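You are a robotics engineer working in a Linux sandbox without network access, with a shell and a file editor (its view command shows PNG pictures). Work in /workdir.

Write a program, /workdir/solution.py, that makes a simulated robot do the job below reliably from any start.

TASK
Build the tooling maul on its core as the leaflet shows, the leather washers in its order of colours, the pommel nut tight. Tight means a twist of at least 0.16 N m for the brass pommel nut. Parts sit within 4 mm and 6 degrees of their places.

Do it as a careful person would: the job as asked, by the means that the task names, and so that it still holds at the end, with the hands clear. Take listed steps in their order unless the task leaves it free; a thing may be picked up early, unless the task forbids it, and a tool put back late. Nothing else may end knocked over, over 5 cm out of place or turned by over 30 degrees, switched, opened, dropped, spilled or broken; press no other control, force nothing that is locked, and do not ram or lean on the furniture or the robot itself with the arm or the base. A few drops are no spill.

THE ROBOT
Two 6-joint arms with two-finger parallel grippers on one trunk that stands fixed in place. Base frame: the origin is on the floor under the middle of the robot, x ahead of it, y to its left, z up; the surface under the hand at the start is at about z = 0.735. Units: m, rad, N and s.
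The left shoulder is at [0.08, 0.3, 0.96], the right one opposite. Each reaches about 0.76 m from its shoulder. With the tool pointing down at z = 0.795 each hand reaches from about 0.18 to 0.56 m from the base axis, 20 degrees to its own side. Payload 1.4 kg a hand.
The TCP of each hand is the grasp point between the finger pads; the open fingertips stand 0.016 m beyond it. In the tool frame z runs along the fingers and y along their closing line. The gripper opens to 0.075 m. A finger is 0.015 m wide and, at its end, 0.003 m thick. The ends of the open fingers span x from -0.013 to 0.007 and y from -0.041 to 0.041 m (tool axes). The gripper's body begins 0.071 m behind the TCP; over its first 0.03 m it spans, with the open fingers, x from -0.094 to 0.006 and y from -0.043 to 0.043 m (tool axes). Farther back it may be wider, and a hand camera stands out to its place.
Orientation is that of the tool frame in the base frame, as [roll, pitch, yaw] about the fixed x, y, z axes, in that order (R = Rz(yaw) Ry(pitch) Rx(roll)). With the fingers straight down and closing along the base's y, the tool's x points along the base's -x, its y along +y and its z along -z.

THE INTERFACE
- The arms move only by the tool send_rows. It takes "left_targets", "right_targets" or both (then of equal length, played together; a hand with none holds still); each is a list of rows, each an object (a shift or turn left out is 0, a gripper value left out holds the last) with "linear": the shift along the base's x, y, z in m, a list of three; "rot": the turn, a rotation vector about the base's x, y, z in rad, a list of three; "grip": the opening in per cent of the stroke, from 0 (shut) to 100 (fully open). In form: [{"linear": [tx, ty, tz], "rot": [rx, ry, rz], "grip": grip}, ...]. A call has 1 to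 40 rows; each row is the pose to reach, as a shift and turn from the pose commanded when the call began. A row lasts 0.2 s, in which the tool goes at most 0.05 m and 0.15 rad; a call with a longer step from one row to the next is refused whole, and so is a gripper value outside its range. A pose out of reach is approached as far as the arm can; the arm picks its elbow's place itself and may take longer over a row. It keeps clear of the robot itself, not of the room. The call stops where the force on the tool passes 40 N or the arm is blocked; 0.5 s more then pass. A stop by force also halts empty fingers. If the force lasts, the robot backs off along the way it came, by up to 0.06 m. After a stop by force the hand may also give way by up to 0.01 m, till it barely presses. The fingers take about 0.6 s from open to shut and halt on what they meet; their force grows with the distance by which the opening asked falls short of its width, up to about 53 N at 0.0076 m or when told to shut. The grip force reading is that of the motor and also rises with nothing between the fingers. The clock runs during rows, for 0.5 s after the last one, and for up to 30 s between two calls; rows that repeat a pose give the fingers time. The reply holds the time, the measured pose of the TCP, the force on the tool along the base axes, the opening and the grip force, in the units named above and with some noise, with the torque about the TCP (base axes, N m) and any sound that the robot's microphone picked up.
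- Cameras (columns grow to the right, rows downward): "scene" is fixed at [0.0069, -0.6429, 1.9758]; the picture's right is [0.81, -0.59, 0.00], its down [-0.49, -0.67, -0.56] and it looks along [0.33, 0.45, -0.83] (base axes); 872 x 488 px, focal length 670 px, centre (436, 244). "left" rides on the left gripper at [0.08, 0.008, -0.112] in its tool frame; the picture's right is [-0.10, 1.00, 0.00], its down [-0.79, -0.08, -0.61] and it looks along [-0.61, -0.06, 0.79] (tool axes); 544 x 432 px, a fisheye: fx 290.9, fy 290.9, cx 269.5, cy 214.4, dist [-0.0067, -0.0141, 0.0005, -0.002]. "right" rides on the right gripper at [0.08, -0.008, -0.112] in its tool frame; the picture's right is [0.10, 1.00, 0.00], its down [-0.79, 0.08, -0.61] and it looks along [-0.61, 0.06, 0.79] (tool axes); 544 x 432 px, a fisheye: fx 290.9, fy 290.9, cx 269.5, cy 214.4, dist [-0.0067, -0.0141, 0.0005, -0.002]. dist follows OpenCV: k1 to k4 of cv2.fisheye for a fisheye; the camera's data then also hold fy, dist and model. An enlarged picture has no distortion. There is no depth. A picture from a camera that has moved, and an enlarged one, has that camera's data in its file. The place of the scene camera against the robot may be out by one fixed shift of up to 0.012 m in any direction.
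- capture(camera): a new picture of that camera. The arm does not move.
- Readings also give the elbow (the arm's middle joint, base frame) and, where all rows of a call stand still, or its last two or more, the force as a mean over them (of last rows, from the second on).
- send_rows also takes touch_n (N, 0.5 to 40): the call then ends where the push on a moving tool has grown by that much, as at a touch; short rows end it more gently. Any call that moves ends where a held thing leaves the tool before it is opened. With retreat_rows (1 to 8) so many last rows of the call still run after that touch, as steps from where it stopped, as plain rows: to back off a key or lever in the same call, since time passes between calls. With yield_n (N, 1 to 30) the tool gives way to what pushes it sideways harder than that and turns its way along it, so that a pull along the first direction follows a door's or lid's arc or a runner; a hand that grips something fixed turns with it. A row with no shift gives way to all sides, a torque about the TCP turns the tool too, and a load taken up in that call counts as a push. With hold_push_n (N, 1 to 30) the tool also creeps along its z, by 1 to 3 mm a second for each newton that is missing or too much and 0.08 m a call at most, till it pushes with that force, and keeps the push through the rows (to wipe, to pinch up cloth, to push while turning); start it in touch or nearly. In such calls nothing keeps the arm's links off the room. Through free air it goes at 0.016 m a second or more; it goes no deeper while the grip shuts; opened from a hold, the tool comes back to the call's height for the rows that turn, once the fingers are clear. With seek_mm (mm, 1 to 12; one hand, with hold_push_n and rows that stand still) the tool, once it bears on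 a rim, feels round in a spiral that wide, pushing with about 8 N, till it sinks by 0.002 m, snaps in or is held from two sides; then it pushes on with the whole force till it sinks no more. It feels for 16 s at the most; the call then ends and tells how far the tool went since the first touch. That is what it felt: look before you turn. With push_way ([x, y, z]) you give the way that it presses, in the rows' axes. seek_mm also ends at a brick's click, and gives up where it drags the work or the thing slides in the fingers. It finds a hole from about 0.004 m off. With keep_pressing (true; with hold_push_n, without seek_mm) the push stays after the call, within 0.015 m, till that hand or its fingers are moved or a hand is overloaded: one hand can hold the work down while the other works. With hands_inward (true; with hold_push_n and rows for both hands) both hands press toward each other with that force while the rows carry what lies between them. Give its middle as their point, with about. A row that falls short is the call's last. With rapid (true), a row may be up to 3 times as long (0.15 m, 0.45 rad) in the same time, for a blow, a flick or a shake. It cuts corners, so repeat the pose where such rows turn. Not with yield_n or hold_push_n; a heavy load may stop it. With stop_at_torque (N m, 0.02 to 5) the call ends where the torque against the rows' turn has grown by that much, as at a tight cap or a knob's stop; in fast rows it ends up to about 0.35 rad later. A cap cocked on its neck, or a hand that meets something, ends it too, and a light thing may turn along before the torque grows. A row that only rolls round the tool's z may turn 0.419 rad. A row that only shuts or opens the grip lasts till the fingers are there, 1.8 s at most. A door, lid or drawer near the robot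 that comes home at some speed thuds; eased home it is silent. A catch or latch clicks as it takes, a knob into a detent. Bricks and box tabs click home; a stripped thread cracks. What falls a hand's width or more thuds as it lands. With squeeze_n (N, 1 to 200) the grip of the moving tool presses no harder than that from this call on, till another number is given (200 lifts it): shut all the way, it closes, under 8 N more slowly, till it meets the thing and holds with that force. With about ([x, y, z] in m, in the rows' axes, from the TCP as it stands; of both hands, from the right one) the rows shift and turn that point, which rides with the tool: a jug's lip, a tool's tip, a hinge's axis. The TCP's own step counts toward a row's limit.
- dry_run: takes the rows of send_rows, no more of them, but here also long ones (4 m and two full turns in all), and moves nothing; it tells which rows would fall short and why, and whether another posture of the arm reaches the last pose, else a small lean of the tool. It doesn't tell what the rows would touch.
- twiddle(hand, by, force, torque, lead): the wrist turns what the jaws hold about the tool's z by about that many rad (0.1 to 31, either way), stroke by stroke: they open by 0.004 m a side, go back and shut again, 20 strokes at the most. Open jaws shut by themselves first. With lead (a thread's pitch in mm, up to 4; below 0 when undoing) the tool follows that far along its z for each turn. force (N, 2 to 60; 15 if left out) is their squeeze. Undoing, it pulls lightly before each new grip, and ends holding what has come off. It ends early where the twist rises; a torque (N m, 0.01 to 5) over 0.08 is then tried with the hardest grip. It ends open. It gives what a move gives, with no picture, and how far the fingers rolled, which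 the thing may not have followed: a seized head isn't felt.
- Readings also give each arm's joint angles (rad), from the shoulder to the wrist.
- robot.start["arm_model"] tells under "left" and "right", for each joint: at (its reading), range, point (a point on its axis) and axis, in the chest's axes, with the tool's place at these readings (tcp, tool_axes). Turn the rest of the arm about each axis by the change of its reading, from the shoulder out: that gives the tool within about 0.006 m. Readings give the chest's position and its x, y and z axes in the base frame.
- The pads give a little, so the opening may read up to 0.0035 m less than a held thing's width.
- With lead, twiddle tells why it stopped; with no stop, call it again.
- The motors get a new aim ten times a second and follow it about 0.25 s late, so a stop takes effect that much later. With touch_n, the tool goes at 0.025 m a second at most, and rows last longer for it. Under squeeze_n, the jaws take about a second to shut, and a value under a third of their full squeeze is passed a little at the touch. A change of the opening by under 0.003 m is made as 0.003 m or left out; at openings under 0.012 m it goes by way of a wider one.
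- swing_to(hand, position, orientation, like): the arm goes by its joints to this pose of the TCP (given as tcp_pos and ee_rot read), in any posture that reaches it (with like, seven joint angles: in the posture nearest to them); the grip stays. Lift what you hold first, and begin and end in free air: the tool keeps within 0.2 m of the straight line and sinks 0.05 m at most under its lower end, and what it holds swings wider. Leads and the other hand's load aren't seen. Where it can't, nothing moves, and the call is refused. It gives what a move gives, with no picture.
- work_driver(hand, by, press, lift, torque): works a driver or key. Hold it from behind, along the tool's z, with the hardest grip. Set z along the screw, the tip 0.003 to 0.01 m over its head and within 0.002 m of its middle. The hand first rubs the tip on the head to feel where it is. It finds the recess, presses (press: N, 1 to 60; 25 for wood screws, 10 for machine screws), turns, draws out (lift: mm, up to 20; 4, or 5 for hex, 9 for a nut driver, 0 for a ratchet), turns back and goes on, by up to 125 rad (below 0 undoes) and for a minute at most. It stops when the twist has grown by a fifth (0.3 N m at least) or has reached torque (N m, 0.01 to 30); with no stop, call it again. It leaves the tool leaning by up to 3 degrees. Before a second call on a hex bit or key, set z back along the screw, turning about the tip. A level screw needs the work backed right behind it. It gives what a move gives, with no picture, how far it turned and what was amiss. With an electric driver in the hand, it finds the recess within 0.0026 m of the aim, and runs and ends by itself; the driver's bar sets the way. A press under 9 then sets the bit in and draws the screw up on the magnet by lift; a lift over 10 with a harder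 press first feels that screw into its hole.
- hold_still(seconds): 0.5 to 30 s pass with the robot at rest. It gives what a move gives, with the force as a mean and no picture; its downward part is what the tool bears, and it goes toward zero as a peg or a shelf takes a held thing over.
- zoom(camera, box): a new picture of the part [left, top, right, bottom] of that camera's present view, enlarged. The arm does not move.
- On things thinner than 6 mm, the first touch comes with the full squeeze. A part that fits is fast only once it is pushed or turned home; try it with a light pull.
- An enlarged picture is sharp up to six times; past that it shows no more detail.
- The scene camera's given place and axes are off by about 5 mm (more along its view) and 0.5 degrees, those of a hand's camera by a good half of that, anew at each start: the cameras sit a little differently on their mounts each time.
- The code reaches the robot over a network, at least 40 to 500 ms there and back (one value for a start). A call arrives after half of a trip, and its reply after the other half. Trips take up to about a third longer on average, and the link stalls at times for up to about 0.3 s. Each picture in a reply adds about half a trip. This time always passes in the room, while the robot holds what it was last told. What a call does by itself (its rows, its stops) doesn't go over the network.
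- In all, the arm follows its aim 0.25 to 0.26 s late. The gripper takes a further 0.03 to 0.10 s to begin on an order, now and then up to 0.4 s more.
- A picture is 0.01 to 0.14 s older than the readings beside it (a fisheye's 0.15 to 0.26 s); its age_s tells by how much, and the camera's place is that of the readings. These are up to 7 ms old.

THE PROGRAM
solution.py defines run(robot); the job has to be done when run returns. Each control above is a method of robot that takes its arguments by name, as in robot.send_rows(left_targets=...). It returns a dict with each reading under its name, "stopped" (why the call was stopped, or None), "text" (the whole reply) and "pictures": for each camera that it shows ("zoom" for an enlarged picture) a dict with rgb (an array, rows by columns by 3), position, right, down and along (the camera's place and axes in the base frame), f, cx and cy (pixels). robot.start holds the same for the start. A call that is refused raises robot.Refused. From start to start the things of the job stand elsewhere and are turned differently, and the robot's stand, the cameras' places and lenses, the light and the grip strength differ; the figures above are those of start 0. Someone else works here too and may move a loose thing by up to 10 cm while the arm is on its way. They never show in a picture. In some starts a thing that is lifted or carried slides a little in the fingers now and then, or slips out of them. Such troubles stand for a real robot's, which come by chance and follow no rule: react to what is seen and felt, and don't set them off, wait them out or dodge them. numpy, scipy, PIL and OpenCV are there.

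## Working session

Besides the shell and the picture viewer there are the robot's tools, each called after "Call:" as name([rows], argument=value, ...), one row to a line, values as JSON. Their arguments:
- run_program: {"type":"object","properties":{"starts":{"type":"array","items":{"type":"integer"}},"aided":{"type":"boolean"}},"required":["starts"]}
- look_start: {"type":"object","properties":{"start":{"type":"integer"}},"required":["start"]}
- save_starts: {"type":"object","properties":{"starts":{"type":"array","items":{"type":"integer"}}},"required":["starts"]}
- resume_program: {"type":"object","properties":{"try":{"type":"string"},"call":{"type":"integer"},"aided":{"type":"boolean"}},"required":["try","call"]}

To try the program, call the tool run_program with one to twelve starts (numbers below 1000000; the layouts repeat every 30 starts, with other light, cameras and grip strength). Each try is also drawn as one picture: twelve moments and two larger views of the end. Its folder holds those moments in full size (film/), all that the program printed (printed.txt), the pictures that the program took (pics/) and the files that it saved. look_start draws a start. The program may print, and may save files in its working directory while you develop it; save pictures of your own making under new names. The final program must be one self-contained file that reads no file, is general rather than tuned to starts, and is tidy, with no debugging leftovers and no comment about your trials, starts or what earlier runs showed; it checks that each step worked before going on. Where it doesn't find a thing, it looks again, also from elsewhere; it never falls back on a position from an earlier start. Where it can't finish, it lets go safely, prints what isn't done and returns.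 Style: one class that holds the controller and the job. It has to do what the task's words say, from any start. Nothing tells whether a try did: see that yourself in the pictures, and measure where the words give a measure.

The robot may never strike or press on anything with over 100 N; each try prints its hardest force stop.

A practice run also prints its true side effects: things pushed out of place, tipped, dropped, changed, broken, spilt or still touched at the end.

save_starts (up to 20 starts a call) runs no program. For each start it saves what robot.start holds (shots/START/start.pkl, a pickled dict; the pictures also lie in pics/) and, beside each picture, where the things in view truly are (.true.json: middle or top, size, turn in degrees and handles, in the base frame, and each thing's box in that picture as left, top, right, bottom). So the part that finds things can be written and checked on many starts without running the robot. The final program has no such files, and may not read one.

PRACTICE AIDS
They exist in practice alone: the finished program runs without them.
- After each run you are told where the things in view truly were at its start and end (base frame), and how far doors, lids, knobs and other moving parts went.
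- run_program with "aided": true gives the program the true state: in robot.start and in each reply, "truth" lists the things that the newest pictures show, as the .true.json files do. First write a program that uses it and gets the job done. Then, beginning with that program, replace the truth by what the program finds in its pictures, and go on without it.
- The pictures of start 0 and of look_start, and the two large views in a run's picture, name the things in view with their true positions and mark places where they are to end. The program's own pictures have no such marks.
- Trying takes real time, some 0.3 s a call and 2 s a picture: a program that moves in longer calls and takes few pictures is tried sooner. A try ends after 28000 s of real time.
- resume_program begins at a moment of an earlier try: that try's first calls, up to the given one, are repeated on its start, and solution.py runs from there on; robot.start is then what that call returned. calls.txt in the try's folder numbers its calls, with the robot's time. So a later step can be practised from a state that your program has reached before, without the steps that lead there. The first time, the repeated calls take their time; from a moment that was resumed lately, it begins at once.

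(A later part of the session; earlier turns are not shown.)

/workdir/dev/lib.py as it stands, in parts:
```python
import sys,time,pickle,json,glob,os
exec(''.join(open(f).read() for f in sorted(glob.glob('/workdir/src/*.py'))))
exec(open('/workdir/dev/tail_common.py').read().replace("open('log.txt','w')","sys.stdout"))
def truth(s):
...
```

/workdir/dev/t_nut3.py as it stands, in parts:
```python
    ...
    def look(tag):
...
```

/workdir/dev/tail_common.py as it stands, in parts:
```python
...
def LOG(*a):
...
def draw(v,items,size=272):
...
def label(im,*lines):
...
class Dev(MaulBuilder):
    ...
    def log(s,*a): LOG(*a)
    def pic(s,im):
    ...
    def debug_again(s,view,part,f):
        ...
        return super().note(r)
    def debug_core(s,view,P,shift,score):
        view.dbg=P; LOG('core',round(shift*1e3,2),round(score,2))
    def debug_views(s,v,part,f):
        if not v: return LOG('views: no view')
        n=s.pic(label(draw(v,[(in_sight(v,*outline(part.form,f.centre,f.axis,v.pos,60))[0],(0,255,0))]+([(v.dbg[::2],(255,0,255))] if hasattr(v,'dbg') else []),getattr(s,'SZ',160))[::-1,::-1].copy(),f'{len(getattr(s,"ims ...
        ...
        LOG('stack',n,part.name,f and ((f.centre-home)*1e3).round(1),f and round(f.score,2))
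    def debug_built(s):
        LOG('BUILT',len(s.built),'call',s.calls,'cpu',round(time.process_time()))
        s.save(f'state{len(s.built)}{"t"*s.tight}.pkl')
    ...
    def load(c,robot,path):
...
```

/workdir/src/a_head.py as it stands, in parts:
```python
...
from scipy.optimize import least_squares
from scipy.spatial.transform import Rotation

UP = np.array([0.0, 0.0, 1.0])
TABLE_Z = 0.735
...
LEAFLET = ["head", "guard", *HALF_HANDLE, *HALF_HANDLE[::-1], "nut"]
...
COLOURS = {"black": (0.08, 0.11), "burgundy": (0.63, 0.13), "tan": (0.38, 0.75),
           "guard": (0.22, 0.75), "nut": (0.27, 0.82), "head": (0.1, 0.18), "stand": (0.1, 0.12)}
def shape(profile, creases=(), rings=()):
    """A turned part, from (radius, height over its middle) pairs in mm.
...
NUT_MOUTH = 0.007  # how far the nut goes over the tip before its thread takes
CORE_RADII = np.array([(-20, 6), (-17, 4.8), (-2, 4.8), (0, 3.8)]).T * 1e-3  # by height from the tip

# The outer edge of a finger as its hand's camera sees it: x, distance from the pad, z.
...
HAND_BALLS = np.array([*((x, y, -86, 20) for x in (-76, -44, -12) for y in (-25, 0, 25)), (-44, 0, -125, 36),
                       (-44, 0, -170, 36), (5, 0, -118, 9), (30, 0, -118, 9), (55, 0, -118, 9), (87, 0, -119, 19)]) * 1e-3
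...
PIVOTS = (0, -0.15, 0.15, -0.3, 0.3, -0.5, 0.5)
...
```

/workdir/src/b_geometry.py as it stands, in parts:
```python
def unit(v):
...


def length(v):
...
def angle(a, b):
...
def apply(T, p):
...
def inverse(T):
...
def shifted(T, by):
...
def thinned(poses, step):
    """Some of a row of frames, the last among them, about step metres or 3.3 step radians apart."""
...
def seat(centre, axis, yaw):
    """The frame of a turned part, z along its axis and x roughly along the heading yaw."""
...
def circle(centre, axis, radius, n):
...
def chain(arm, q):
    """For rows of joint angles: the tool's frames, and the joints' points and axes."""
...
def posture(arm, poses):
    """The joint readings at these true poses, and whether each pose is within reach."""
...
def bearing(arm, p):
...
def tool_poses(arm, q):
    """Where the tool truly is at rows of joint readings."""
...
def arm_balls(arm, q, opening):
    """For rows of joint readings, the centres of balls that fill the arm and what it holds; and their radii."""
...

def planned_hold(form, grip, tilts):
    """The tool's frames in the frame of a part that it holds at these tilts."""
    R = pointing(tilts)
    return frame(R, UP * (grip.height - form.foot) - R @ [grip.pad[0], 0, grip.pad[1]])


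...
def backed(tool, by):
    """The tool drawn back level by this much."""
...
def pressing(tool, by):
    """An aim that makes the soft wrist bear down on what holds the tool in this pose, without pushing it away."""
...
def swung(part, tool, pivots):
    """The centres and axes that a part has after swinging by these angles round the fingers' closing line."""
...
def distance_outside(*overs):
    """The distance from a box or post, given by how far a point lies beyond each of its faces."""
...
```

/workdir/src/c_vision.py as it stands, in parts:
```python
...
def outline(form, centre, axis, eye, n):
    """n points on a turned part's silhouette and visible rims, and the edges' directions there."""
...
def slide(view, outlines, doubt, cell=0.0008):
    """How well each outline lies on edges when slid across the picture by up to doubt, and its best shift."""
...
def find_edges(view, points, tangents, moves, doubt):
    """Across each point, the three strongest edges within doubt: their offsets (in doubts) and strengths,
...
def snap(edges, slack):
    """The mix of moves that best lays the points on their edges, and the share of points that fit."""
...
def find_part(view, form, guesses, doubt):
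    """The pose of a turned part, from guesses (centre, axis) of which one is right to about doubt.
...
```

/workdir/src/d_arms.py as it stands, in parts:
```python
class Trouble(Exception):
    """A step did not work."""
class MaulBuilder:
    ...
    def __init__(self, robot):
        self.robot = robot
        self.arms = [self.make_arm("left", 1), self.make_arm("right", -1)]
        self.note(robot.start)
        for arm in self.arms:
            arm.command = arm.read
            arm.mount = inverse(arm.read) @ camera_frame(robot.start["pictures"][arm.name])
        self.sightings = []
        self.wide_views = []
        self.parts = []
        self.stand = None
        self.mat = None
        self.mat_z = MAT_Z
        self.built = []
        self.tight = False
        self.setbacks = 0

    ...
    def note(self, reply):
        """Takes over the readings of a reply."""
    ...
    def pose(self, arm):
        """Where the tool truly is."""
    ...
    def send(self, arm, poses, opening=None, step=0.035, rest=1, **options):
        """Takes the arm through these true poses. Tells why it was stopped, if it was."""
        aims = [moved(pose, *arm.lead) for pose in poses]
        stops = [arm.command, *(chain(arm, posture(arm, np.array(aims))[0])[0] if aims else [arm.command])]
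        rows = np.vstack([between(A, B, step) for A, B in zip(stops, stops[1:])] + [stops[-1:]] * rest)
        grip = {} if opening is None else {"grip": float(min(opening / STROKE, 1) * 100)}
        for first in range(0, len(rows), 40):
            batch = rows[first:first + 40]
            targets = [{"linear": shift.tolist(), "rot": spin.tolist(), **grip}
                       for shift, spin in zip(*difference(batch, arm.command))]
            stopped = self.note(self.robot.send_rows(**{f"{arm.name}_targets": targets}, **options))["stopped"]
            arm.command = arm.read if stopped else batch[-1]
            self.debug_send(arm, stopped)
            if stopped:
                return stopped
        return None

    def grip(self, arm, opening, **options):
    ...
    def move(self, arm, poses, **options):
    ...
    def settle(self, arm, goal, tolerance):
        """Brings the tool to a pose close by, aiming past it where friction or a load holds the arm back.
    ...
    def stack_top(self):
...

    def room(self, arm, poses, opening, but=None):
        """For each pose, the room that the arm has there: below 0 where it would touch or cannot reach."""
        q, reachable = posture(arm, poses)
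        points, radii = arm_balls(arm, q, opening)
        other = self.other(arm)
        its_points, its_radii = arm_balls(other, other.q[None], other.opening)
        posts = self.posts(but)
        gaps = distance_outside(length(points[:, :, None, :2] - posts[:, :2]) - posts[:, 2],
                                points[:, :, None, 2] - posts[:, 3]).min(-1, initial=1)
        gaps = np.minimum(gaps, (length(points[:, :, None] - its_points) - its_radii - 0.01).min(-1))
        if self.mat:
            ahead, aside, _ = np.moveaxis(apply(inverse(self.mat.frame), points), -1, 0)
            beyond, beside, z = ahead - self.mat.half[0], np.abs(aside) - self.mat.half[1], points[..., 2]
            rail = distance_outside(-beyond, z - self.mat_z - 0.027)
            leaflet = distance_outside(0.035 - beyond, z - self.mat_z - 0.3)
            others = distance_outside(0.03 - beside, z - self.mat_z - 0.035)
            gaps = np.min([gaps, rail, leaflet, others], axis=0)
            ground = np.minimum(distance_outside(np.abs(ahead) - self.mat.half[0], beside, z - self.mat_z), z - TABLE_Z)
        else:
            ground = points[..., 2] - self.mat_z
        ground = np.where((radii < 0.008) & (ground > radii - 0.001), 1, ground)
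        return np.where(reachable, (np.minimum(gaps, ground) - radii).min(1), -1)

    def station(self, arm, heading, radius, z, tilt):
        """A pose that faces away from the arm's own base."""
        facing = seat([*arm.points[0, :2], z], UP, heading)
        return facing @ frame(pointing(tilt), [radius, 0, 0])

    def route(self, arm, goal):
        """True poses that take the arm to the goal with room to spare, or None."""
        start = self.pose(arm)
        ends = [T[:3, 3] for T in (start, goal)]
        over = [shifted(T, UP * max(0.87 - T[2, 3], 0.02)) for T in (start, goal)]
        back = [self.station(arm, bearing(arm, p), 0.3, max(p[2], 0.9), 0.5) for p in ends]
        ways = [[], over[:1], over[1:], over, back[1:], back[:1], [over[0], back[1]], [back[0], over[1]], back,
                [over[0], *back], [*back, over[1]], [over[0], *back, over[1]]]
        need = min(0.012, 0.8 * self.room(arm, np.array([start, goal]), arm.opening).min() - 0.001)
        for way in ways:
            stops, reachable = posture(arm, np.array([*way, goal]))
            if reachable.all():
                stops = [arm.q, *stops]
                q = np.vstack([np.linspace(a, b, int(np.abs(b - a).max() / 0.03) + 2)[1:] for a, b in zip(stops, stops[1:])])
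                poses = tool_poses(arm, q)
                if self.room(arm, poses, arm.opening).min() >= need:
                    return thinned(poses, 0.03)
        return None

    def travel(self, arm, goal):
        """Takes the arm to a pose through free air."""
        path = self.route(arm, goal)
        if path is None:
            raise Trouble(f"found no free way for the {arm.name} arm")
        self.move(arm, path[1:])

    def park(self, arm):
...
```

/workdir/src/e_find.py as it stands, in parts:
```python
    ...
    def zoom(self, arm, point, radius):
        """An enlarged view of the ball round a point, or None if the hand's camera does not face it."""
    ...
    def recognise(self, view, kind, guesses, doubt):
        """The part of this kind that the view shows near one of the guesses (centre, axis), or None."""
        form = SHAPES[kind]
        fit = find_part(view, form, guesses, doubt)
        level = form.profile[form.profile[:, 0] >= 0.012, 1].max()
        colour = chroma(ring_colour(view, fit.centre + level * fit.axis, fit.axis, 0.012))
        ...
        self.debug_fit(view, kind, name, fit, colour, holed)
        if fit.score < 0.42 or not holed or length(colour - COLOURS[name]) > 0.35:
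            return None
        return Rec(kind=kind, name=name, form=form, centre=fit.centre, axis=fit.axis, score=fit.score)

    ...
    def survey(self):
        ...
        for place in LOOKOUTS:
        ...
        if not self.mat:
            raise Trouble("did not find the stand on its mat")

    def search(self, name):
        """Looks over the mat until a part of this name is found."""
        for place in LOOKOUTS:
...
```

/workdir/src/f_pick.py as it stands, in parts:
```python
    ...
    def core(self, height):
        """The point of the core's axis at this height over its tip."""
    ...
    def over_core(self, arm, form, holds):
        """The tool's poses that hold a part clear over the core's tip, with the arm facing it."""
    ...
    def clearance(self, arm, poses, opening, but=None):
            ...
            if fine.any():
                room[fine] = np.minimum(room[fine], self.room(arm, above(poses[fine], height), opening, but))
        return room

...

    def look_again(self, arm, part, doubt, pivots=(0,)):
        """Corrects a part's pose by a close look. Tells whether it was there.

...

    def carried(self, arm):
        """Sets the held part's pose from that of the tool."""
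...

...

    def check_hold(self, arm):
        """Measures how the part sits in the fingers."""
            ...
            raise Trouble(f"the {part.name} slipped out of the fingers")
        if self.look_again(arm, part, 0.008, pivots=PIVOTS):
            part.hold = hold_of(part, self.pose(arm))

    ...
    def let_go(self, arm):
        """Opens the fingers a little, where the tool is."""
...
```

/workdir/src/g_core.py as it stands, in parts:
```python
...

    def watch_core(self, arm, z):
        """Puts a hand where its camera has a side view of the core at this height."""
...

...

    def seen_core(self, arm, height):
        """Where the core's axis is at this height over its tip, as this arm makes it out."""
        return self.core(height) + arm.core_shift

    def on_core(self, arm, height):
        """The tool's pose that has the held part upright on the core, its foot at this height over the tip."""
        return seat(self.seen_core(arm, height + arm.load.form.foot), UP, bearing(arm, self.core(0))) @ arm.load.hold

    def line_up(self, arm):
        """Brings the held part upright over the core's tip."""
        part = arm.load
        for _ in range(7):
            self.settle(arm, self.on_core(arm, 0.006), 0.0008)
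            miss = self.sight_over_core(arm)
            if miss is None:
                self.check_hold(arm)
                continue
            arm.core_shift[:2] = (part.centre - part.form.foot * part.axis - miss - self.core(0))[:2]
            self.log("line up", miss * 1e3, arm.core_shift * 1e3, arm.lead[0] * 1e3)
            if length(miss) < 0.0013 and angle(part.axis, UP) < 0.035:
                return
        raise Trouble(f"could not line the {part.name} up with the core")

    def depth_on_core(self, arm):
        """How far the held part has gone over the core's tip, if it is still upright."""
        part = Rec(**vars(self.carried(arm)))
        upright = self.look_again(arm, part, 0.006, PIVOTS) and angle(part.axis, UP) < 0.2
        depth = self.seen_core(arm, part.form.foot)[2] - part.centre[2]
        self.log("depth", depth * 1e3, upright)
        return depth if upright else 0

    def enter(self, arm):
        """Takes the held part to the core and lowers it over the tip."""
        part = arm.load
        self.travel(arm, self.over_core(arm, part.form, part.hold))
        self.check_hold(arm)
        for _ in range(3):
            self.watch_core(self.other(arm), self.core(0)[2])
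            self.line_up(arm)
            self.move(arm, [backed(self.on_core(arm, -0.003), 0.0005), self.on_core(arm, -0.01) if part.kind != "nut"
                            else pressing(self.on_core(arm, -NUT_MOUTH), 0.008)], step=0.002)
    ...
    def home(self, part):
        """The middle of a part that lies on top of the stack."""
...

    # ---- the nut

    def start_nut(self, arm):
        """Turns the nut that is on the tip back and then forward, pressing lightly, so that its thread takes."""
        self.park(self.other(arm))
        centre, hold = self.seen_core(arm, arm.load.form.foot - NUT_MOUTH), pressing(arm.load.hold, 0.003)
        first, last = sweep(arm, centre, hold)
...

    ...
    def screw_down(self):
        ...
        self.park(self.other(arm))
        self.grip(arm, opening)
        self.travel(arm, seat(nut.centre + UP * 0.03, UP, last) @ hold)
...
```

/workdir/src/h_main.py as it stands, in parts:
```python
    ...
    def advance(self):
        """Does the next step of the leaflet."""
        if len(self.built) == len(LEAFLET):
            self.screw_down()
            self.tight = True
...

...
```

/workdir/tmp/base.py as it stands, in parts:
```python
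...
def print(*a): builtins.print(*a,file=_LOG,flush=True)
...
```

```bash
cd /workdir; cat > tmp/pr2.py <<'E'
exec(open('/workdir/dev/lib.py').read())
arms,F,OK=pickle.load(open('tmp/pr.pkl','rb'))
def cam(arm,q): 
    c=apply(chain(arm,np.atleast_2d(q))[0],[.087,0,-.119]); c[:,1]=c[:,1]*-arm.side; return c
f=np.vstack([cam(a,q) for l in F.values() for a,q,t in l]+[cam(arms[1],[0.264,-0.274,2.885,-0.279,1.733,0.185]),cam(arms[1],[0.258,0.136,2.967,-0.771,1.733,0.185])])
o=np.vstack([cam(arm,np.array([q for a,q in OK if a is arm])) for arm in arms])
base=np.array([.06,-.3])
for c in f: print(c.round(3),'r',length(c[:2]-base).round(3), 'r0',length(c[:2]).round(3))
im=np.full((500,1000,3),255,np.uint8)
for P,col,r in ((o,(0,160,0),1),(f,(0,0,255),3)):
    for c in P:
        cv2.circle(im,(int(500-(c[1]+.55)*600),int(500-c[0]*1500)),r,col,-1)
        if abs(c[1]+.3)<.15: cv2.circle(im,(int(520+length(c[:2]-base)*1500),int(500-(c[2]-.7)*1200)),r,col,-1)
cv2.imwrite('tmp/v.jpg',im)
print(np.sort(length(o[:,:2]-base))[:10], np.sort(length(o[:,:2]))[:10])
E
python3 tmp/pr2.py
```

```text
[ 0.169 -0.294  0.856] r 0.109 r0 0.34
[ 0.172 -0.078  0.86 ] r 0.248 r0 0.189
[ 0.157 -0.288  0.865] r 0.098 r0 0.328
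[ 0.157 -0.012  0.741] r 0.304 r0 0.158
[ 0.164 -0.357  0.864] r 0.118 r0 0.393
[ 0.165 -0.294  0.863] r 0.106 r0 0.338
[ 0.173 -0.426  0.805] r 0.169 r0 0.46
[ 0.175 -0.247  0.819] r 0.126 r0 0.303
[ 0.178 -0.325  0.813] r 0.121 r0 0.371
[ 0.179 -0.359  0.857] r 0.133 r0 0.401
[0.156 0.048 0.863] r 0.361 r0 0.163
[ 0.172 -0.066  0.866] r 0.259 r0 0.184
[ 0.175 -0.015  0.838] r 0.307 r0 0.175
[ 0.17  -0.077  0.837] r 0.249 r0 0.186
[ 0.176 -0.264  0.854] r 0.122 r0 0.318
[ 0.168 -0.04   0.852] r 0.281 r0 0.173
[ 0.175 -0.098  0.854] r 0.233 r0 0.201
[ 0.177 -0.213  0.851] r 0.146 r0 0.277
[ 0.168 -0.037  0.783] r 0.284 r0 0.172
[ 0.175 -0.13   0.828] r 0.205 r0 0.218
[0.165 0.019 0.855] r 0.336 r0 0.166
[ 0.174 -0.29   0.802] r 0.114 r0 0.338
[ 0.151 -0.146  0.864] r 0.178 r0 0.21
[ 0.16  -0.282  0.862] r 0.102 r0 0.324
[0.148 0.09  0.758] r 0.4 r0 0.173
[ 0.177 -0.252  0.854] r 0.127 r0 0.308
[ 0.178 -0.252  0.8  ] r 0.128 r0 0.309
[0.0639 0.0656 0.0674 0.0694 0.0714 0.0736 0.0759 0.0784 0.0793 0.0809] [0.1317 0.1425 0.1539 0.1604 0.1617 0.1618 0.162  0.1655 0.1661 0.1665]
```

```bash
cd /workdir/runs; for d in 020* 023* 026* 027* 028* 029*; do echo == $d; grep -E "^(views|lean|line up)" $d/log.txt | awk '/^views/{n=$3; v=v" | "$0} /^lean/{l=$0} /^line up/{ if(n=="head"||n=="nut"||n=="guard") print substr(v,length(v)-92), l; v=""}' | sed 's/views//g; s/  */ /g' | cut -c1-170 | head -5; done
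```

```text
== 020_start10
== 023_start10
== 026_start10
 | 5 nut [-0.1 -0. 0.3] 0.0 0.77 | 6 nut [ 2.3 1.4 -1.4] 1.5 0.72 lean [ 1.3205 -1.0893] [ 0.4527 -0.2539]
4] 1.3 0.61 | 10 nut [-0.2 0.3 0.4] 0.2 0.72 | 11 nut [ 0.3 0.4 -2. ] 1.2 0.66 lean [ 1.0066 -0.8654] [ 0.3095 -0.0897]
 | 12 nut [ 0.2 -0.3 -0.3] 1.2 0.69 | 13 nut [ 1.7 1.8 -2.2] 6.8 0.66 lean [ 0.2921 -0.1829] [-0.0059 -0.0229]
3] 1.4 0.59 | 17 nut [ 0.1 0.3 -1. ] 0.2 0.65 | 18 nut [ 3.1 1.9 -1.9] 1.5 0.62 lean [ 0.8802 -0.4592] [-0.2453 0.4946]
 | 19 nut [ 0.2 -0.4 0.9] 1.4 0.66 | 20 nut [ 0.5 0.2 -1.4] 0.9 0.63 lean [-0.3913 0.5076] [-0.2278 0.4544]
== 027_start10
== 028_start10
 | 5 nut [-0.2 -0. -0.1] 0.2 0.68 | 6 nut [ 0.4 -1.6 -0.8] 1.4 0.47 lean [ 1.5991 -1.0998] [ 0.5867 -0.1584]
== 029_start30
.1] 0.5 0.2 | 8 head [ 0.4 0.2 -0.5] 0.1 0.65 | 9 head [ 2.5 1.8 -2. ] 1.5 0.45 lean [ 0.468 -0.7612] [ 0.002 -0.4054]
 1.5 0.22 | 13 head [-0.1 -0.2 0.1] 0.1 0.63 | 14 head [ 1.2 1.2 -1.9] 1.3 0.53 lean [ 0.6691 -0.9131] [-0.2663 -0.1638]
 | 25 guard [-0.1 0. -0.1] 0.1 0.56 | 26 guard [-3. 5.7 -1.8] 1.9 0.39 lean [0.779 1.0601] [-0.2819 0.442 ]
 | 29 guard [-0.2 -0.2 -0.1] 0.1 0.53 | 30 guard [-1.2 4.3 -1.2] 0.8 0.4 lean [0.4661 0.421 ] [-0.0475 0.1265]
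 | 31 guard [0.2 0.1 0.2] 0.7 0.56 | 32 guard [-4. 9.6 -1.2] 1.0 0.36 lean [-0.2058 -0.0837] [-0.0778 0.0033]
== 029_start31
 | 5 head [0.2 0.1 0.1] 0.1 0.73 | 6 head [ 3.6 4.1 -0.2] 1.2 0.44 lean [ 1.3852 -0.9549] [ 0.2309 -0.2406]
 | 7 head [-0.4 -0. -0.3] 1.4 0.75 | 8 head [4.7 5. 0.4] 0.9 0.46 lean [-0.3415 -0.1046] [-0.2704 -0.0305]
 | 16 guard [1.1 0.8 2.8] 0.6 0.48 | 17 guard [-0.8 2.2 -4.6] 0.9 0.39 lean [-1.145 -0.3314] [-0.3422 0.2183]
 | 18 guard [ 0. -0.4 -0.1] 0.4 0.47 | 19 guard [-0.3 -4.1 -4.5] 1.4 0.56 lean [0.9277 1.0332] [-0.2441 0.182 ]
 | 20 guard [0.2 0.4 0.3] 1.1 0.51 | 21 guard [-2.5 -2.8 -4.7] 0.9 0.58 lean [-0.1512 0.2535] [-0.0705 0.3483]
== 029_start33
 | 5 head [-0.1 0.4 -0.2] 0.1 0.64 | 6 head [ 1.4 -1.9 -2. ] 0.9 0.73 lean [ 0.6082 -0.0071] [ 0.0437 -0.5182]
 | 7 head [ 0.1 -0.5 0.1] 0.7 0.62 | 8 head [ 1.4 -1.6 -2.3] 0.8 0.65 lean [ 0.182 -0.3147] [ 0.0963 -0.3809]
== 029_start34
 | 5 head [-0.1 0.6 0.3] 0.1 0.56 | 6 head [ 0. 1.1 -3. ] 1.4 0.45 lean [ 0.9415 -0.7276] [0.045 0.0051]
 | 7 head [ 0.1 -0.5 -0.2] 1.0 0.6 | 8 head [ 0.9 1.6 -3.2] 1.2 0.49 lean [ 0.2086 -0.2555] [ 0.14 -0.2775]
 | 16 guard [-0.1 -0.2 0. ] 0.1 0.56 | 17 guard [-1.3 7. -0.7] 1.5 0.41 lean [1.5709 0.7357] [ 0.6046 -0.0466]
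 | 18 guard [ 0.3 0.2 -0.1] 1.4 0.54 | 19 guard [-1.4 6.5 0.2] 0.9 0.4 lean [ 0.1942 -0.2433] [ 0.4877 -0.111 ]
 | 22 guard [ 0.2 -0.1 0.1] 0.1 0.56 | 23 guard [21.8 -9.4 -0.5] 0.2 0.53 lean [ 0.5779 -0.2085] [ 0.4161 -0.2724]
== 029_start36
 | 5 head [ 0. -0. 0.1] 0.2 0.66 | 6 head [-0.3 0.5 -1.4] 1.1 0.64 lean [1.078 0.2197] [ 0.2103 -0.2751]
 | 7 head [-0. 0.1 0.1] 0.9 0.68 | 8 head [ 0.4 -0.3 -1.7] 0.8 0.71 lean [-0.2129 -0.0317] [-0.2141 -0.0317]
 | 9 head [ 0. -0.2 -0.1] 0.8 0.66 | 10 head [ 0.6 -0.8 -1.8] 0.9 0.69 lean [-0.1864 -0.0501] [-0.2399 -0.1131]
 | 18 guard [-0.1 0.3 0.4] 0.2 0.49 | 19 guard [-1.3 4.4 -1.6] 0.8 0.44 lean [1.1958 0.6246] [0.4001 0.3196]
 | 20 guard [-0.3 -0.2 -0.1] 0.7 0.49 | 21 guard [-1.4 5.3 -1.7] 0.5 0.45 lean [0.5045 0.4898] [0.4475 0.3685]
== 029_start37
 | 5 head [-0.4 0.3 -0.2] 0.1 0.71 | 6 head [ 0.3 3.2 -3.4] 1.0 0.61 lean [ 0.3108 -1.1622] [-0.3109 -0.551 ]
 | 7 head [ 0.1 -0. 0. ] 0.9 0.72 | 8 head [-0.3 2.8 -3.7] 0.7 0.61 lean [-0.0464 -0.5236] [-0.0196 -0.5204]
 | 21 guard [0.4 0. 0.1] 0.1 0.51 | 22 guard [-2.9 -0.8 0.6] 0.8 0.57 lean [1.0132 0.8108] [0.2382 0.4482]
 | 23 guard [-0.1 0.2 -0.2] 0.8 0.5 | 24 guard [-2.5 -1.3 0.9] 0.4 0.57 lean [-0.0669 0.0006] [-0.0299 -0.0266]
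```

```bash
cd /workdir/runs; python3 -c "
import cv2,numpy as np
ims=[cv2.imread(f)[::-1,::-1] for f in ['029_start36/pics/324_zoom.png','029_start37/pics/468_zoom.png','029_start34/pics/1498_zoom.png']]
cv2.imwrite('/workdir/tmp/v.jpg',np.hstack([cv2.resize(i,(544,544)) for i in ims]))"
```

```text
[ WARN:0@0.010] global loadsave.cpp:275 findDecoder imread_('029_start36/pics/324_zoom.png'): can't open/read file: check file path/integrity
Traceback (most recent call last):
  File "<string>", line 3, in <module>
    ims=[cv2.imread(f)[::-1,::-1] for f in ['029_start36/pics/324_zoom.png','029_start37/pics/468_zoom.png','029_start34/pics/1498_zoom.png']]
         ~~~~~~~~~~~~~^^^^^^^^^^^
TypeError: 'NoneType' object is not subscriptable
```

View /workdir/tmp/v.jpg

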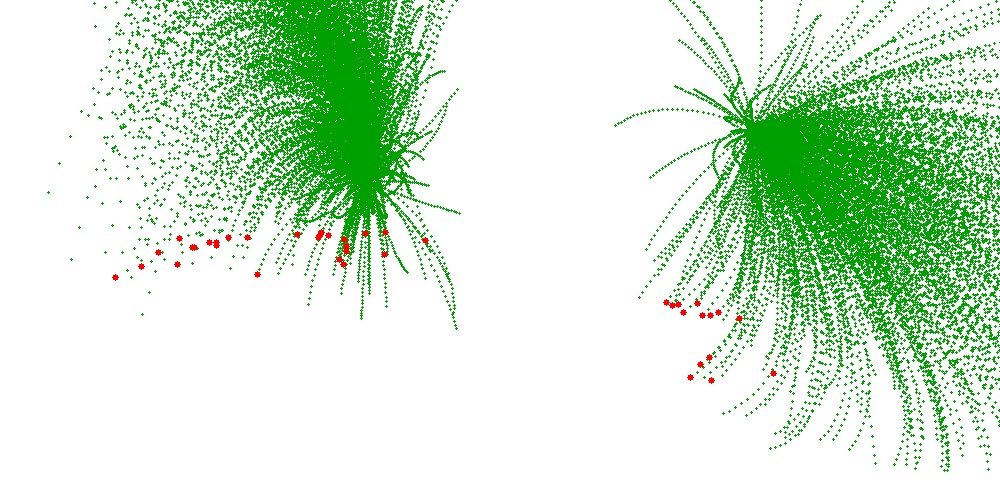

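```bash
cd /workdir/runs; for s in 30 31 34; do grep -B1 "^BUILT" 029_start$s/log.txt | grep again | sed 's/again [0-9]* //; s/  */ /g' | cut -c1-90 | head -15; echo; done; ls 029_start36/pics | sed -n '480,490p' | tr '\n' ' '
```

```text
head [ 0.5 -0.045 0.8058] d [-0.9 -0.4 4.9] 0.8 tilt 0.8 0.64
guard [ 0.5036 -0.0419 0.8428] d [0.4 1.6 2.9] 0.4 tilt 0.4 0.58
black [ 0.5008 -0.0446 0.8537] d [-2. -0.3 -1.2] 0.8 tilt 0.8 0.53
burgundy [ 0.5025 -0.0425 0.8598] d [-0.5 -0.1 -0.9] 0.5 tilt 0.5 0.6
tan [ 0.5002 -0.0448 0.8697] d [-1.5 -1. -0. ] 0.8 tilt 0.8 0.64
tan [ 0.4994 -0.0442 0.8775] d [-1.5 -1.2 -0.2] 0.8 tilt 0.8 0.6
tan [ 0.5018 -0.0435 0.8856] d [-0.2 0.1 0.1] 0.8 tilt 0.8 0.55
burgundy [ 0.5012 -0.0439 0.8935] d [-0.2 0.4 -0.1] 0.7 tilt 0.7 0.6
black [ 0.5014 -0.0432 0.9013] d [-0.9 0.7 -0.2] 0.7 tilt 0.7 0.59
tan [ 0.5004 -0.0453 0.9095] d [-1.3 -1.2 0.1] 0.7 tilt 0.7 0.61
tan [ 0.5003 -0.0451 0.9179] d [ 0.6 -2.2 0.5] 0.7 tilt 0.7 0.66
black [ 0.5027 -0.0433 0.9245] d [0.7 0.1 0.6] 0.5 tilt 0.5 0.6
burgundy [ 0.5029 -0.0437 0.9324] d [ 0. -0.2 -0. ] 0.5 tilt 0.5 0.54
tan [ 0.5013 -0.0448 0.9407] d [-1.5 -1.4 -1.2] 0.7 tilt 0.7 0.63
tan [ 0.5018 -0.0422 0.9481] d [-0.2 1.2 -0.3] 0.5 tilt 0.5 0.68

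head [0.549 0.0073 0.8046] d [-2.1 1.2 3.8] 0.4 tilt 0.4 0.69
guard [0.5516 0.009 0.8447] d [-0.5 -1. 4.9] 0.5 tilt 0.5 0.52
black [0.5513 0.0094 0.8549] d [-1.7 0.3 0.2] 0.6 tilt 0.6 0.48
burgundy [0.5521 0.0096 0.8637] d [-0.4 0.6 0.8] 0.7 tilt 0.7 0.51
tan [0.5495 0.005 0.8683] d [-1.7 0. -1.3] 0.4 tilt 0.4 0.54
tan [0.5494 0.0056 0.8763] d [ 0. -1.4 -0. ] 0.4 tilt 0.4 0.57
tan [0.5492 0.0051 0.8844] d [ 0.8 -1.6 0. ] 0.4 tilt 0.4 0.6
burgundy [0.5515 0.0096 0.8946] d [-0.8 -0.3 -1.1] 0.6 tilt 0.6 0.44
black [0.5492 0.0054 0.8999] d [-2.2 -0.1 -0.4] 0.4 tilt 0.4 0.52
tan [0.5514 0.0088 0.9103] d [-1.3 -1. -0.3] 0.5 tilt 0.5 0.53
tan [0.5494 0.0051 0.9157] d [-1.7 -0.2 -0.3] 0.4 tilt 0.4 0.52
black [0.5513 0.0105 0.9262] d [-1.4 1.4 -0.2] 0.7 tilt 0.7 0.5

head [0.5019 0.005 0.8059] d [-0.8 -1.5 5.1] 0.6 tilt 0.6 0.6
guard [0.5 0.0085 0.8418] d [1.9 2.7 2. ] 0.6 tilt 0.6 0.56
black [0.5018 0.0049 0.8534] d [-1.7 -2.3 -1.5] 0.6 tilt 0.6 0.42
burgundy [0.5 0.007 0.8601] d [2.6 1.1 0.3] 0.8 tilt 0.8 0.56
tan [0.501 0.0045 0.8698] d [-2.4 -2.5 0.4] 0.6 tilt 0.6 0.49
tan [0.5019 0.0051 0.8776] d [-1.6 -1.9 -0.2] 0.7 tilt 0.7 0.51
tan [0.5017 0.0044 0.8857] d [-1. -1.2 0.1] 0.7 tilt 0.7 0.55
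burgundy [0.5003 0.0059 0.8915] d [ 0. -1.9 -0.7] 0.7 tilt 0.7 0.54
black [0.5007 0.0069 0.9 ] d [ 0.3 -0.5 0.5] 0.7 tilt 0.7 0.56
tan [0.5027 0.0066 0.909 ] d [-0.2 0.3 -0.7] 0.6 tilt 0.6 0.57
tan [0.4997 0.008 0.9155] d [ 1.9 2.5 -0.6] 0.7 tilt 0.7 0.58
black [0.5031 0.0061 0.925 ] d [ 0. 0.2 -0. ] 0.6 tilt 0.6 0.6

311_zoom.png 313_zoom.json 313_zoom.png 315_zoom.json 315_zoom.png 320_zoom.json 320_zoom.png 322_zoom.json 322_zoom.png 327_zoom.json 327_zoom.png 
```

```bash
cd /workdir/runs; awk '/BUILT 1 /{f=1} /BUILT 2 /{exit} f{print}' 029_start37/log.txt | grep -vE "^  send|^core|^views|^lean|^line" | cut -c1-150 | head -30; python3 -c "
import cv2
im=cv2.imread('029_start37/ids0.jpg'); cv2.imwrite('/workdir/tmp/v.jpg',im[192:384])"
```

```text
BUILT 1 call 270 cpu 43
PICK guard [ 0.5754 -0.0982  0.7484] right [50. 45.] 0.0039 1.9413
TROUBLE found no free way for the right arm
PICK guard [ 0.5754 -0.0982  0.7484] right [50. 45.] 0.0039 1.9413
TROUBLE found no free way for the right arm
PICK guard [ 0.5754 -0.0982  0.7484] right [60. 45.] 0.0076 1.1627
fit 11 guard -- [ 0.5752 -0.098   0.7508] 0.72 z1.1 t0.6 [0.09 0.39] True
TROUBLE the guard is no longer where it was
fit 12 guard -- [ 0.5761 -0.0981  0.7465] 0.37 z-3.2 t0.1 [0.14 0.12] False
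fit 13 guard OK [ 0.575  -0.0977  0.7496] 0.64 z-0.1 t0.1 [0.33 0.79] True
NEW guard [ 0.575  -0.0977  0.7496]
PICK guard [ 0.575  -0.0977  0.7496] right [60. 45.] 0.0071 1.1875
fit 14 guard -- [ 0.5746 -0.0972  0.7509] 0.71 z1.2 t0.6 [0.08 0.39] True
TROUBLE the guard is no longer where it was
fit 15 guard OK [ 0.5755 -0.0986  0.7498] 0.63 z0.1 t0.1 [0.33 0.8 ] True
NEW guard [ 0.5755 -0.0986  0.7498]
PICK guard [ 0.5755 -0.0986  0.7498] right [-30.  30.] 0.0027 1.8761
fit 16 guard OK [ 0.5763 -0.0997  0.75  ] 0.73 z0.3 t0.2 [0.36 1.05] True
again 17 guard [ 0.5758 -0.0999  0.7503] d [-0.5 -0.3  0.3] 0.2 tilt 0.1 0.59
again 18 guard [ 0.5754 -0.1     0.7502] d [-0.5 -0.  -0.1] 0.0 tilt 0.1 0.56
hold error [ 0.7189  0.0459 -0.4148] [-0.3124  0.2194 -0.0006]
again 19 guard [ 0.574  -0.1004  0.7879] d [-0.6  0.3 -1.1] 0.0 tilt 0.0 0.59
hold error [ 1.333  -0.2036  0.7072] [-0.3527  0.2151 -0.0007]
again 20 guard [ 0.4992 -0.0458  1.0262] d [-0.4 -0.9  0.2] 0.3 tilt 0.4 0.52
again 25 guard [ 0.5034 -0.0422  0.9866] d [-0.1 -0.2  0.3] 0.7 tilt 0.8 0.49
depth 10.6164 True
lowest -0.0885
again 26 guard [ 0.5032 -0.0416  0.8403] d [-0.6 -0.   0.5] 0.3 tilt 0.3 0.6
```

View /workdir/tmp/v.jpg

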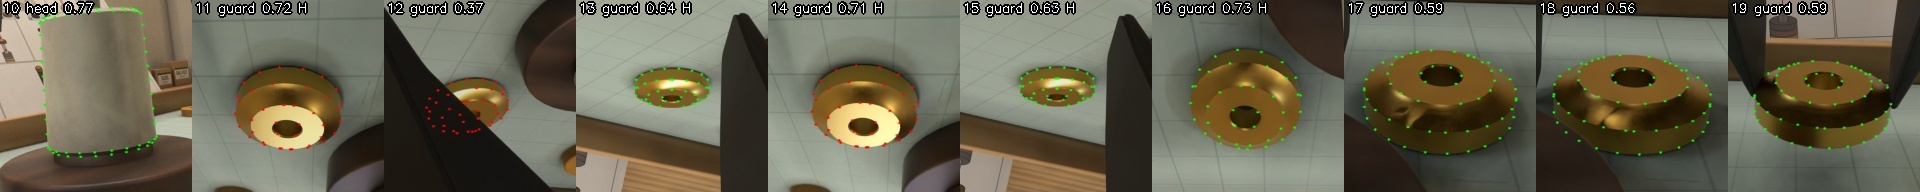

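```bash
cd /workdir; cp -r src tmp/src_ctx4; python3 - <<'E'
import re
def sub(path,a,b):
    s=open(path).read(); assert s.count(a)==1,(path,a,s.count(a)); open(path,'w').write(s.replace(a,b))
def cut(path,a,b,new):
    s=open(path).read(); i=s.index(a); j=s.index(b,i) if b else len(s); open(path,'w').write(s[:i]+new+s[j:])
A='src/a_head.py'
sub(A,"from scipy.spatial","from scipy.sparse.csgraph import dijkstra\nfrom scipy.spatial")
sub(A,"CORE_RADII = np.array([(-20, 6), (-17, 4.8), (-2, 4.8), (0, 3.8)]).T * 1e-3  # by height from the tip\n",
 "CORE_END = shape([(6, -40), (6, -20), (4.8, -17), (4.8, -2), (3.8, 0)])\nSAG = 0.002  # how much farther out and higher the core seems to an arm that reaches for it\n")
D='src/d_arms.py'
sub(D,'''            stopped = self.note(self.robot.send_rows(**{f"{arm.name}_targets": targets}, **options))["stopped"]
''','''            reply = self.note(self.robot.send_rows(**{f"{arm.name}_targets": targets}, **options))
            stopped = reply["stopped"] or reply.get(f"{arm.name} hand out of reach, approached as far as the arm can")
''')
cut(D,"    def room(self","    def station",'''    def room(self, arm, q, opening, but=None, floor=0.0):
        """For rows of joint readings, the room that the arm has there: below 0 where it would touch or go under the floor."""
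        points, radii = arm_balls(arm, q, opening)
        other = self.other(arm)
        its_points, its_radii = arm_balls(other, other.q[None], other.opening)
        posts, z = self.posts(but), points[..., 2]
        gaps = [distance_outside(length(points[:, :, None, :2] - posts[:, :2]) - posts[:, 2],
                                 z[..., None] - posts[:, 3]).min(-1, initial=1),
                (length(points[:, :, None] - its_points) - its_radii - 0.025).min(-1),
                distance_outside(points[..., 0] - 0.172, z - 0.857)]
        ground = z - self.mat_z
        if self.mat:
            ahead, aside, _ = np.moveaxis(apply(inverse(self.mat.frame), points), -1, 0)
            beyond, beside = ahead - self.mat.half[0], np.abs(aside) - self.mat.half[1]
            rail, leaflet, rest = (distance_outside(before, z - self.mat_z - height)
                                   for before, height in ((-beyond, 0.027), (0.035 - beyond, 0.3), (0.03 - beside, 0.035)))
            gaps += [rail, leaflet, rest]
            ground = np.minimum(distance_outside(np.abs(ahead) - self.mat.half[0], beside, ground), z - TABLE_Z)
        gaps.append(ground - floor if floor else np.where((radii < 0.008) & (ground > radii - 0.001), 1, ground))
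        return (np.min(gaps, axis=0) - radii).min(1)

    def room_at(self, arm, poses, opening, but=None):
        """The room that the arm has at each of these poses: below 0 also where it cannot reach."""
        q, reachable = posture(arm, poses)
        return np.where(reachable, self.room(arm, q, opening, but), -1)

''')
cut(D,"    def route(self","    def travel",'''    def route(self, arm, goal):
        """True poses that take the arm to the goal with room to spare, or None."""
        ends = np.array([self.pose(arm), goal])
        over = [shifted(T, UP * max(0.87 - T[2, 3], 0.02)) for T in ends]
        back = [self.station(arm, bearing(arm, p), 0.3, max(p[2], 0.9), 0.5) for p in ends[:, :3, 3]]
        stops, reachable = posture(arm, np.array([goal, *over, *back]))
        stops = np.vstack([arm.q, stops[reachable]])
        tight = np.minimum(self.room(arm, stops[:2], arm.opening, floor=0.03), 0.02)
        if not reachable[0] or tight[1] < 0:
            return None

        def roomy(q):
            need = np.minimum(tight - 0.3 * np.abs(tight) + 0.02 * length(q[:, None] - stops[:2]), 0.012).min(1)
            return self.room(arm, q, arm.opening, floor=0.03) >= need

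        chance = np.random.default_rng(self.setbacks)
        for _ in range(4):
            way = shortest_way(stops, lambda a, b: roomy(joint_line(a, b)).all())
            if way is not None:
                return thinned(tool_poses(arm, np.vstack([joint_line(a, b) for a, b in zip(way, way[1:])])), 0.03)
            more = np.tile(stops[:2], (30, 1)) + chance.normal(size=(60, 6)) * chance.uniform(0.05, 0.3, (60, 1))
            more = more[(np.abs(more - arm.limits.mean(1)) < np.ptp(arm.limits, axis=1) / 2 - 0.1).all(1)]
            stops = np.vstack([stops, more[roomy(more)]])
        return None

''')
sub(D,"        self.move(arm, path[1:])\n","        self.move(arm, path[1:] if len(path) > 1 else path)\n")
B='src/b_geometry.py'
sub(B,"def planned_hold(",'''def joint_line(a, b):
    return np.linspace(a, b, int(np.abs(b - a).max() / 0.03) + 2)


def shortest_way(stops, free):
    """The shortest row of stops from the first to the second, with each leg free, or None."""
    legs = length(stops[:, None] - stops) + 0.1
    tested = np.zeros(legs.shape, bool)
    while True:
        costs, before = dijkstra(legs, indices=1, return_predecessors=True)
        if np.isinf(costs[0]):
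            return None
        way = [0]
        while way[-1] != 1:
            way.append(before[way[-1]])
        for i, j in zip(way, way[1:]):
            if not tested[i, j] and not free(stops[i], stops[j]):
                legs[i, j] = legs[j, i] = np.inf
                break
            tested[i, j] = True
        else:
            return stops[way]


def planned_hold(''')
F='src/f_pick.py'
s=open(F).read().replace("self.room(arm, poses","self.room_at(arm, poses").replace("self.room(arm, above","self.room_at(arm, above"); open(F,'w').write(s)
E
cat > tmp/arm_gap.py <<'E'
exec(open('/workdir/dev/lib.py').read())
arms,F,OK=pickle.load(open('tmp/pr.pkl','rb'))
for ql,qr in (([0.67,-0.115,2.042,0.375,1.567,-0.08],[0.763,0.515,2.047,-0.284,1.587,-0.12]),):
  for sg in (1,-1):
    ql=np.array(ql); ql[0]=abs(ql[0])*sg
    a,ra=arm_balls(arms[0],np.array([ql]),.075); b,rb=arm_balls(arms[1],np.array([qr]),.033)
    g=length(a[0][:,None]-b[0])-ra[:,None]-rb; i,j=np.unravel_index(g.argmin(),g.shape); print(tool_poses(arms[0],np.array([ql]))[0,:3,3],g.min(),i,j,len(ra),a[0,i],b[0,j])
E
python3 tmp/arm_gap.py
```

```text
[0.3675 0.0601 0.9998] 0.007016638829309009 12 45 46 [0.3505 0.0238 0.9893] [ 0.3469 -0.0257  0.9767]
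[0.3639 0.5444 0.9998] 0.3935659730224771 37 42 46 [0.052  0.2936 1.2222] [ 0.2637 -0.1053  1.0667]
```

```bash
cd /workdir; cat > tmp/ed.py <<'E'
def sub(path,a,b):
    s=open('/workdir/src/'+path).read(); assert s.count(a)==1,(path,a,s.count(a)); open('/workdir/src/'+path,'w').write(s.replace(a,b))
def cut(path,a,b,new):
    s=open('/workdir/src/'+path).read(); i=s.index(a); j=s.index(b,i) if b else len(s); open('/workdir/src/'+path,'w').write(s[:i]+new+s[j:])
A,B,C,D,E,F,G,H='a_head.py b_geometry.py c_vision.py d_arms.py e_find.py f_pick.py g_core.py h_main.py'.split()
E
python3 - <<'E'
exec(open('/workdir/tmp/ed.py').read())
cut(G,"    def watch_core","    # ---- the nut",'''    def seen_core(self, arm, height):
        """Where the core's axis is at this height over its tip, as this arm makes it out."""
        return self.core(height) + arm.core_shift

    def on_core(self, arm, height):
        """The tool's pose that has the held part upright on the core, its foot at this height over the tip."""
        return seat(self.seen_core(arm, height + arm.load.form.foot), UP, bearing(arm, self.core(0))) @ arm.load.hold

    def outward(self, arm):
        return unit((self.core(0) - arm.points[0]) * [1, 1, 0])

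    def sight_core(self, arm, view):
        """Corrects, across the line of sight, where the arm makes out the core's tip. Tells whether that shows."""
        tip = self.seen_core(arm, 0)
        points, tangents = outline(CORE_END, tip, UP, view.pos, 200)
        bare = points[:, 2] - tip[2] > max(self.stack_top() - self.core(0)[2] + 0.002, -0.039)
        points, tangents = points[bare], tangents[bare]
        moves = np.array([unit(np.cross(UP, tip - view.pos)), UP])
        shift = slide(view, [(points, tangents)], 0.008, 0.0004)[1][0] @ moves.T
        for reach in (0.0015, 0.001, 0.0006):
            step, score = snap([find_edges(view, points + shift @ moves, tangents, moves, reach)], [0.01] * 2)
            shift += step
        self.debug_core(view, points + shift @ moves, shift, score)
        if score > 0.2:
            arm.core_shift = arm.core_shift + shift @ moves
        return score > 0.2

    def gauge(self, arm, part):
        """Tells whether the hand's camera sees a part in its place on the stack; its size shows how far off the core is."""
        seen = Rec(**{**vars(part), "centre": part.centre + arm.core_shift})
        if not self.look_again(arm, seen, 0.005) or angle(seen.axis, UP) > 0.1:
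            return False
        off = seen.centre + seen.axis * (self.core(0) - part.centre)[2] - self.seen_core(arm, 0)
        self.log("gauge", off * 1e3, off @ self.outward(arm) * 1e3, arm.core_shift @ self.outward(arm) * 1e3)
        if length(off[:2]) > 0.006 or abs(off[2]) > 0.0045:
            return False
        arm.core_shift[:2] += 0.6 * off[:2]
        return True

    def line_up(self, arm):
        """Brings the held part upright over the core's tip."""
        part = arm.load
        for _ in range(6):
            self.settle(arm, self.on_core(arm, 0.011), 0.0008)
            low, high = self.seen_core(arm, -0.035), self.carried(arm).centre + part.form.top * UP
            view = self.zoom(arm, (low + high) / 2, max(length(high - low) / 2, part.form.radius) + 0.008)
            self.check_hold(arm, view)
            if not view or not self.sight_core(arm, view):
                raise Trouble("the core is not where it was")
            miss = (part.centre - part.form.foot * part.axis - self.seen_core(arm, 0.011)) * [1, 1, 0.4]
            self.log("line up", miss * 1e3, arm.core_shift * 1e3, arm.lead[0] * 1e3)
            if length(miss) < 0.0011 and angle(part.axis, UP) < 0.035:
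                return
        raise Trouble(f"could not line the {part.name} up with the core")

    def depth_on_core(self, arm):
        """How far the held part has gone over the core's tip, if it is still upright."""
        part = Rec(**vars(self.carried(arm)))
        upright = self.look_again(arm, part, 0.006, PIVOTS) and angle(part.axis, UP) < 0.2
        depth = self.seen_core(arm, part.form.foot)[2] - part.centre[2]
        self.log("depth", depth * 1e3, upright, (part.centre - self.seen_core(arm, 0)) @ self.outward(arm) * 1e3)
        return depth if upright else 0

    def enter(self, arm):
        """Takes the held part to the core and lowers it over the tip; if it catches, a little farther out, then nearer."""
        part = arm.load
        self.travel(arm, self.over_core(arm, part.form, part.hold))
        self.check_hold(arm)
        if self.built:
            self.gauge(arm, self.built[-1])
        for farther in (0, 0.002, -0.004, 0.002):
            arm.core_shift = arm.core_shift + farther * self.outward(arm)
            self.line_up(arm)
            self.move(arm, [backed(self.on_core(arm, -0.003), 0.0005), self.on_core(arm, -0.01) if part.kind != "nut"
                            else pressing(self.on_core(arm, -NUT_MOUTH), 0.008)], step=0.002)
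            if part.kind == "nut" and self.depth_on_core(arm) > 0.001:
                self.start_nut(arm)
            if self.depth_on_core(arm) > 0.0055:
                return
            self.move(arm, [shifted(self.pose(arm), UP * 0.025)], step=0.005)
            self.travel(arm, self.over_core(arm, part.form, part.hold))
            self.check_hold(arm)
        raise Trouble(f"the {part.name} did not go on the core")

    def on_stack(self, arm, part):
        """Looks whether a part has come down on top of the stack, and if so counts it."""
        part.centre, part.axis = np.r_[self.stand.centre[:2], self.stack_top() + part.form.foot], UP
        there = self.gauge(arm, part)
        if not there:
            out = length((self.core(0) - arm.points[0])[:2])
            self.travel(arm, self.station(arm, bearing(arm, self.core(0)), out - 0.09, part.centre[2] + 0.09, 0.7))
            there = self.gauge(arm, part)
        if there:
            self.built.append(part)
        return there

    def thread(self, arm):
        """Takes the part that is on the tip down as far as the hand can go, and lets it slide home."""
        part = arm.load
        balls = apply(part.hold, HAND_BALLS[:, :3]) + UP * part.form.foot
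        over = length(balls[:, :2]) < HAND_BALLS[:, 3] + 0.009
        lowest = (0.008 + HAND_BALLS[over, 3] - balls[over, 2]).max(initial=self.stack_top() - self.core(0)[2] + 0.003)
        self.log("lowest", lowest)
        if lowest < -0.012:
            self.send(arm, [self.on_core(arm, lowest)], step=0.01, touch_n=15)
        self.let_go(arm)
        self.move(arm, [shifted(backed(self.pose(arm), 0.07), UP * 0.02)], step=0.02)
        if not self.on_stack(arm, part):
            raise Trouble(f"the {part.name} is not on the stack")

''')
sub(G,"        self.park(self.other(arm))\n        centre, hold","        centre, hold")
cut(F,"    def look_again","    def carried",'''    def look_again(self, arm, part, doubt, pivots=(0,), view=None):
        """Corrects a part's pose by a close look. Tells whether it was there.

        It may have swung round the fingers' closing line by one of the pivots."""
        view = view or self.zoom(arm, part.centre, part.form.reach + doubt)
        seen = view and find_part(view, part.form, swung(part, self.pose(arm), pivots), doubt)
        self.debug_again(view, part, seen)
        if not seen or seen.score < 0.3:
            return False
        part.centre, part.axis = seen.centre, seen.axis
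        return True

''')
sub(F,"def check_hold(self, arm):","def check_hold(self, arm, view=None):")
sub(F,"0.008, pivots=PIVOTS):","0.008, PIVOTS, view):")
sub(F,"        self.park(self.other(arm))\n","")
sub(H,"        if len(self.built) == len(LEAFLET):\n","        for arm in self.arms:\n            self.park(arm)\n        if len(self.built) == len(LEAFLET):\n")
sub(G,"        self.park(self.other(arm))\n        self.grip(arm, opening)","        self.grip(arm, opening)")
sub(E,'''            raise Trouble("did not find the stand on its mat")
''','''            raise Trouble("did not find the stand on its mat")
        for arm in self.arms:
            arm.core_shift = SAG * (self.outward(arm) + UP)
''')
sub(E,'''        if fit.score < 0.42 or not holed or length(colour - COLOURS[name]) > 0.35:
''','''        glints = kind == "guard" and fit.score > 0.6
        if fit.score < 0.42 or not holed or length(colour - COLOURS[name]) > 0.35 + 0.4 * glints:
''')
E
python3 - <<'E'
s=open('/workdir/dev/tail_common.py').read()
i=s.index("    def debug_core"); j=s.index("    def debug_built")
s=s[:i]+'''    def debug_core(s,view,P,shift,score):
        n=s.pic(label(draw(view,[(P[::3],(255,0,255))],getattr(s,'SZ',160))[::-1,::-1].copy(),f'{len(getattr(s,"ims",[]))} core {score:.2f}'))
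        LOG('core',n,(shift*1e3).round(2),round(score,2))
'''+s[j:]
open('/workdir/dev/tail_common.py','w').write(s)
E
cat > tmp/sum.sh <<'E'
#!/bin/bash
# usage: sum.sh runprefix
for d in /workdir/runs/$1_start*; do echo -n "== $(basename $d): "; grep -E "^(TROUBLE|BUILT|NEW|PUT DOWN|SOUND|DONE|NOTE)" $d/log.txt | cut -c1-120 | awk '{ if ($1=="BUILT") {b=$2"@"$4} else if ($1=="DONE") printf "DONE@%s", $2; else printf "\n  [after %s] %s ", b,$0 } END {print " last " b}'; done
E
chmod +x tmp/sum.sh; ./build.sh t_all; grep -n "def fetch" -A14 src/f_pick.py
```

```text
143:    def fetch(self, name):
144-        """Takes a part of this name, held so that it can go on the core. Gives the arm that has it."""
145-        for _ in range(4):
146-            self.search(name)
147-            plans = [plan for part in self.parts if part.name == name and (plan := self.plan_grasp(part))]
148-            if not plans:
149-                raise Trouble(f"cannot get at the {name}")
150-            plan = min(plans, key=lambda plan: plan.cost)
151-            self.pick(plan)
152-            if self.usable(plan.arm, plan.part.form, plan.part.hold[None])[0]:
153-                return plan.arm
154-            self.put_down(plan.arm)
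155-        raise Trouble(f"got no good hold on the {name}")
156-
```

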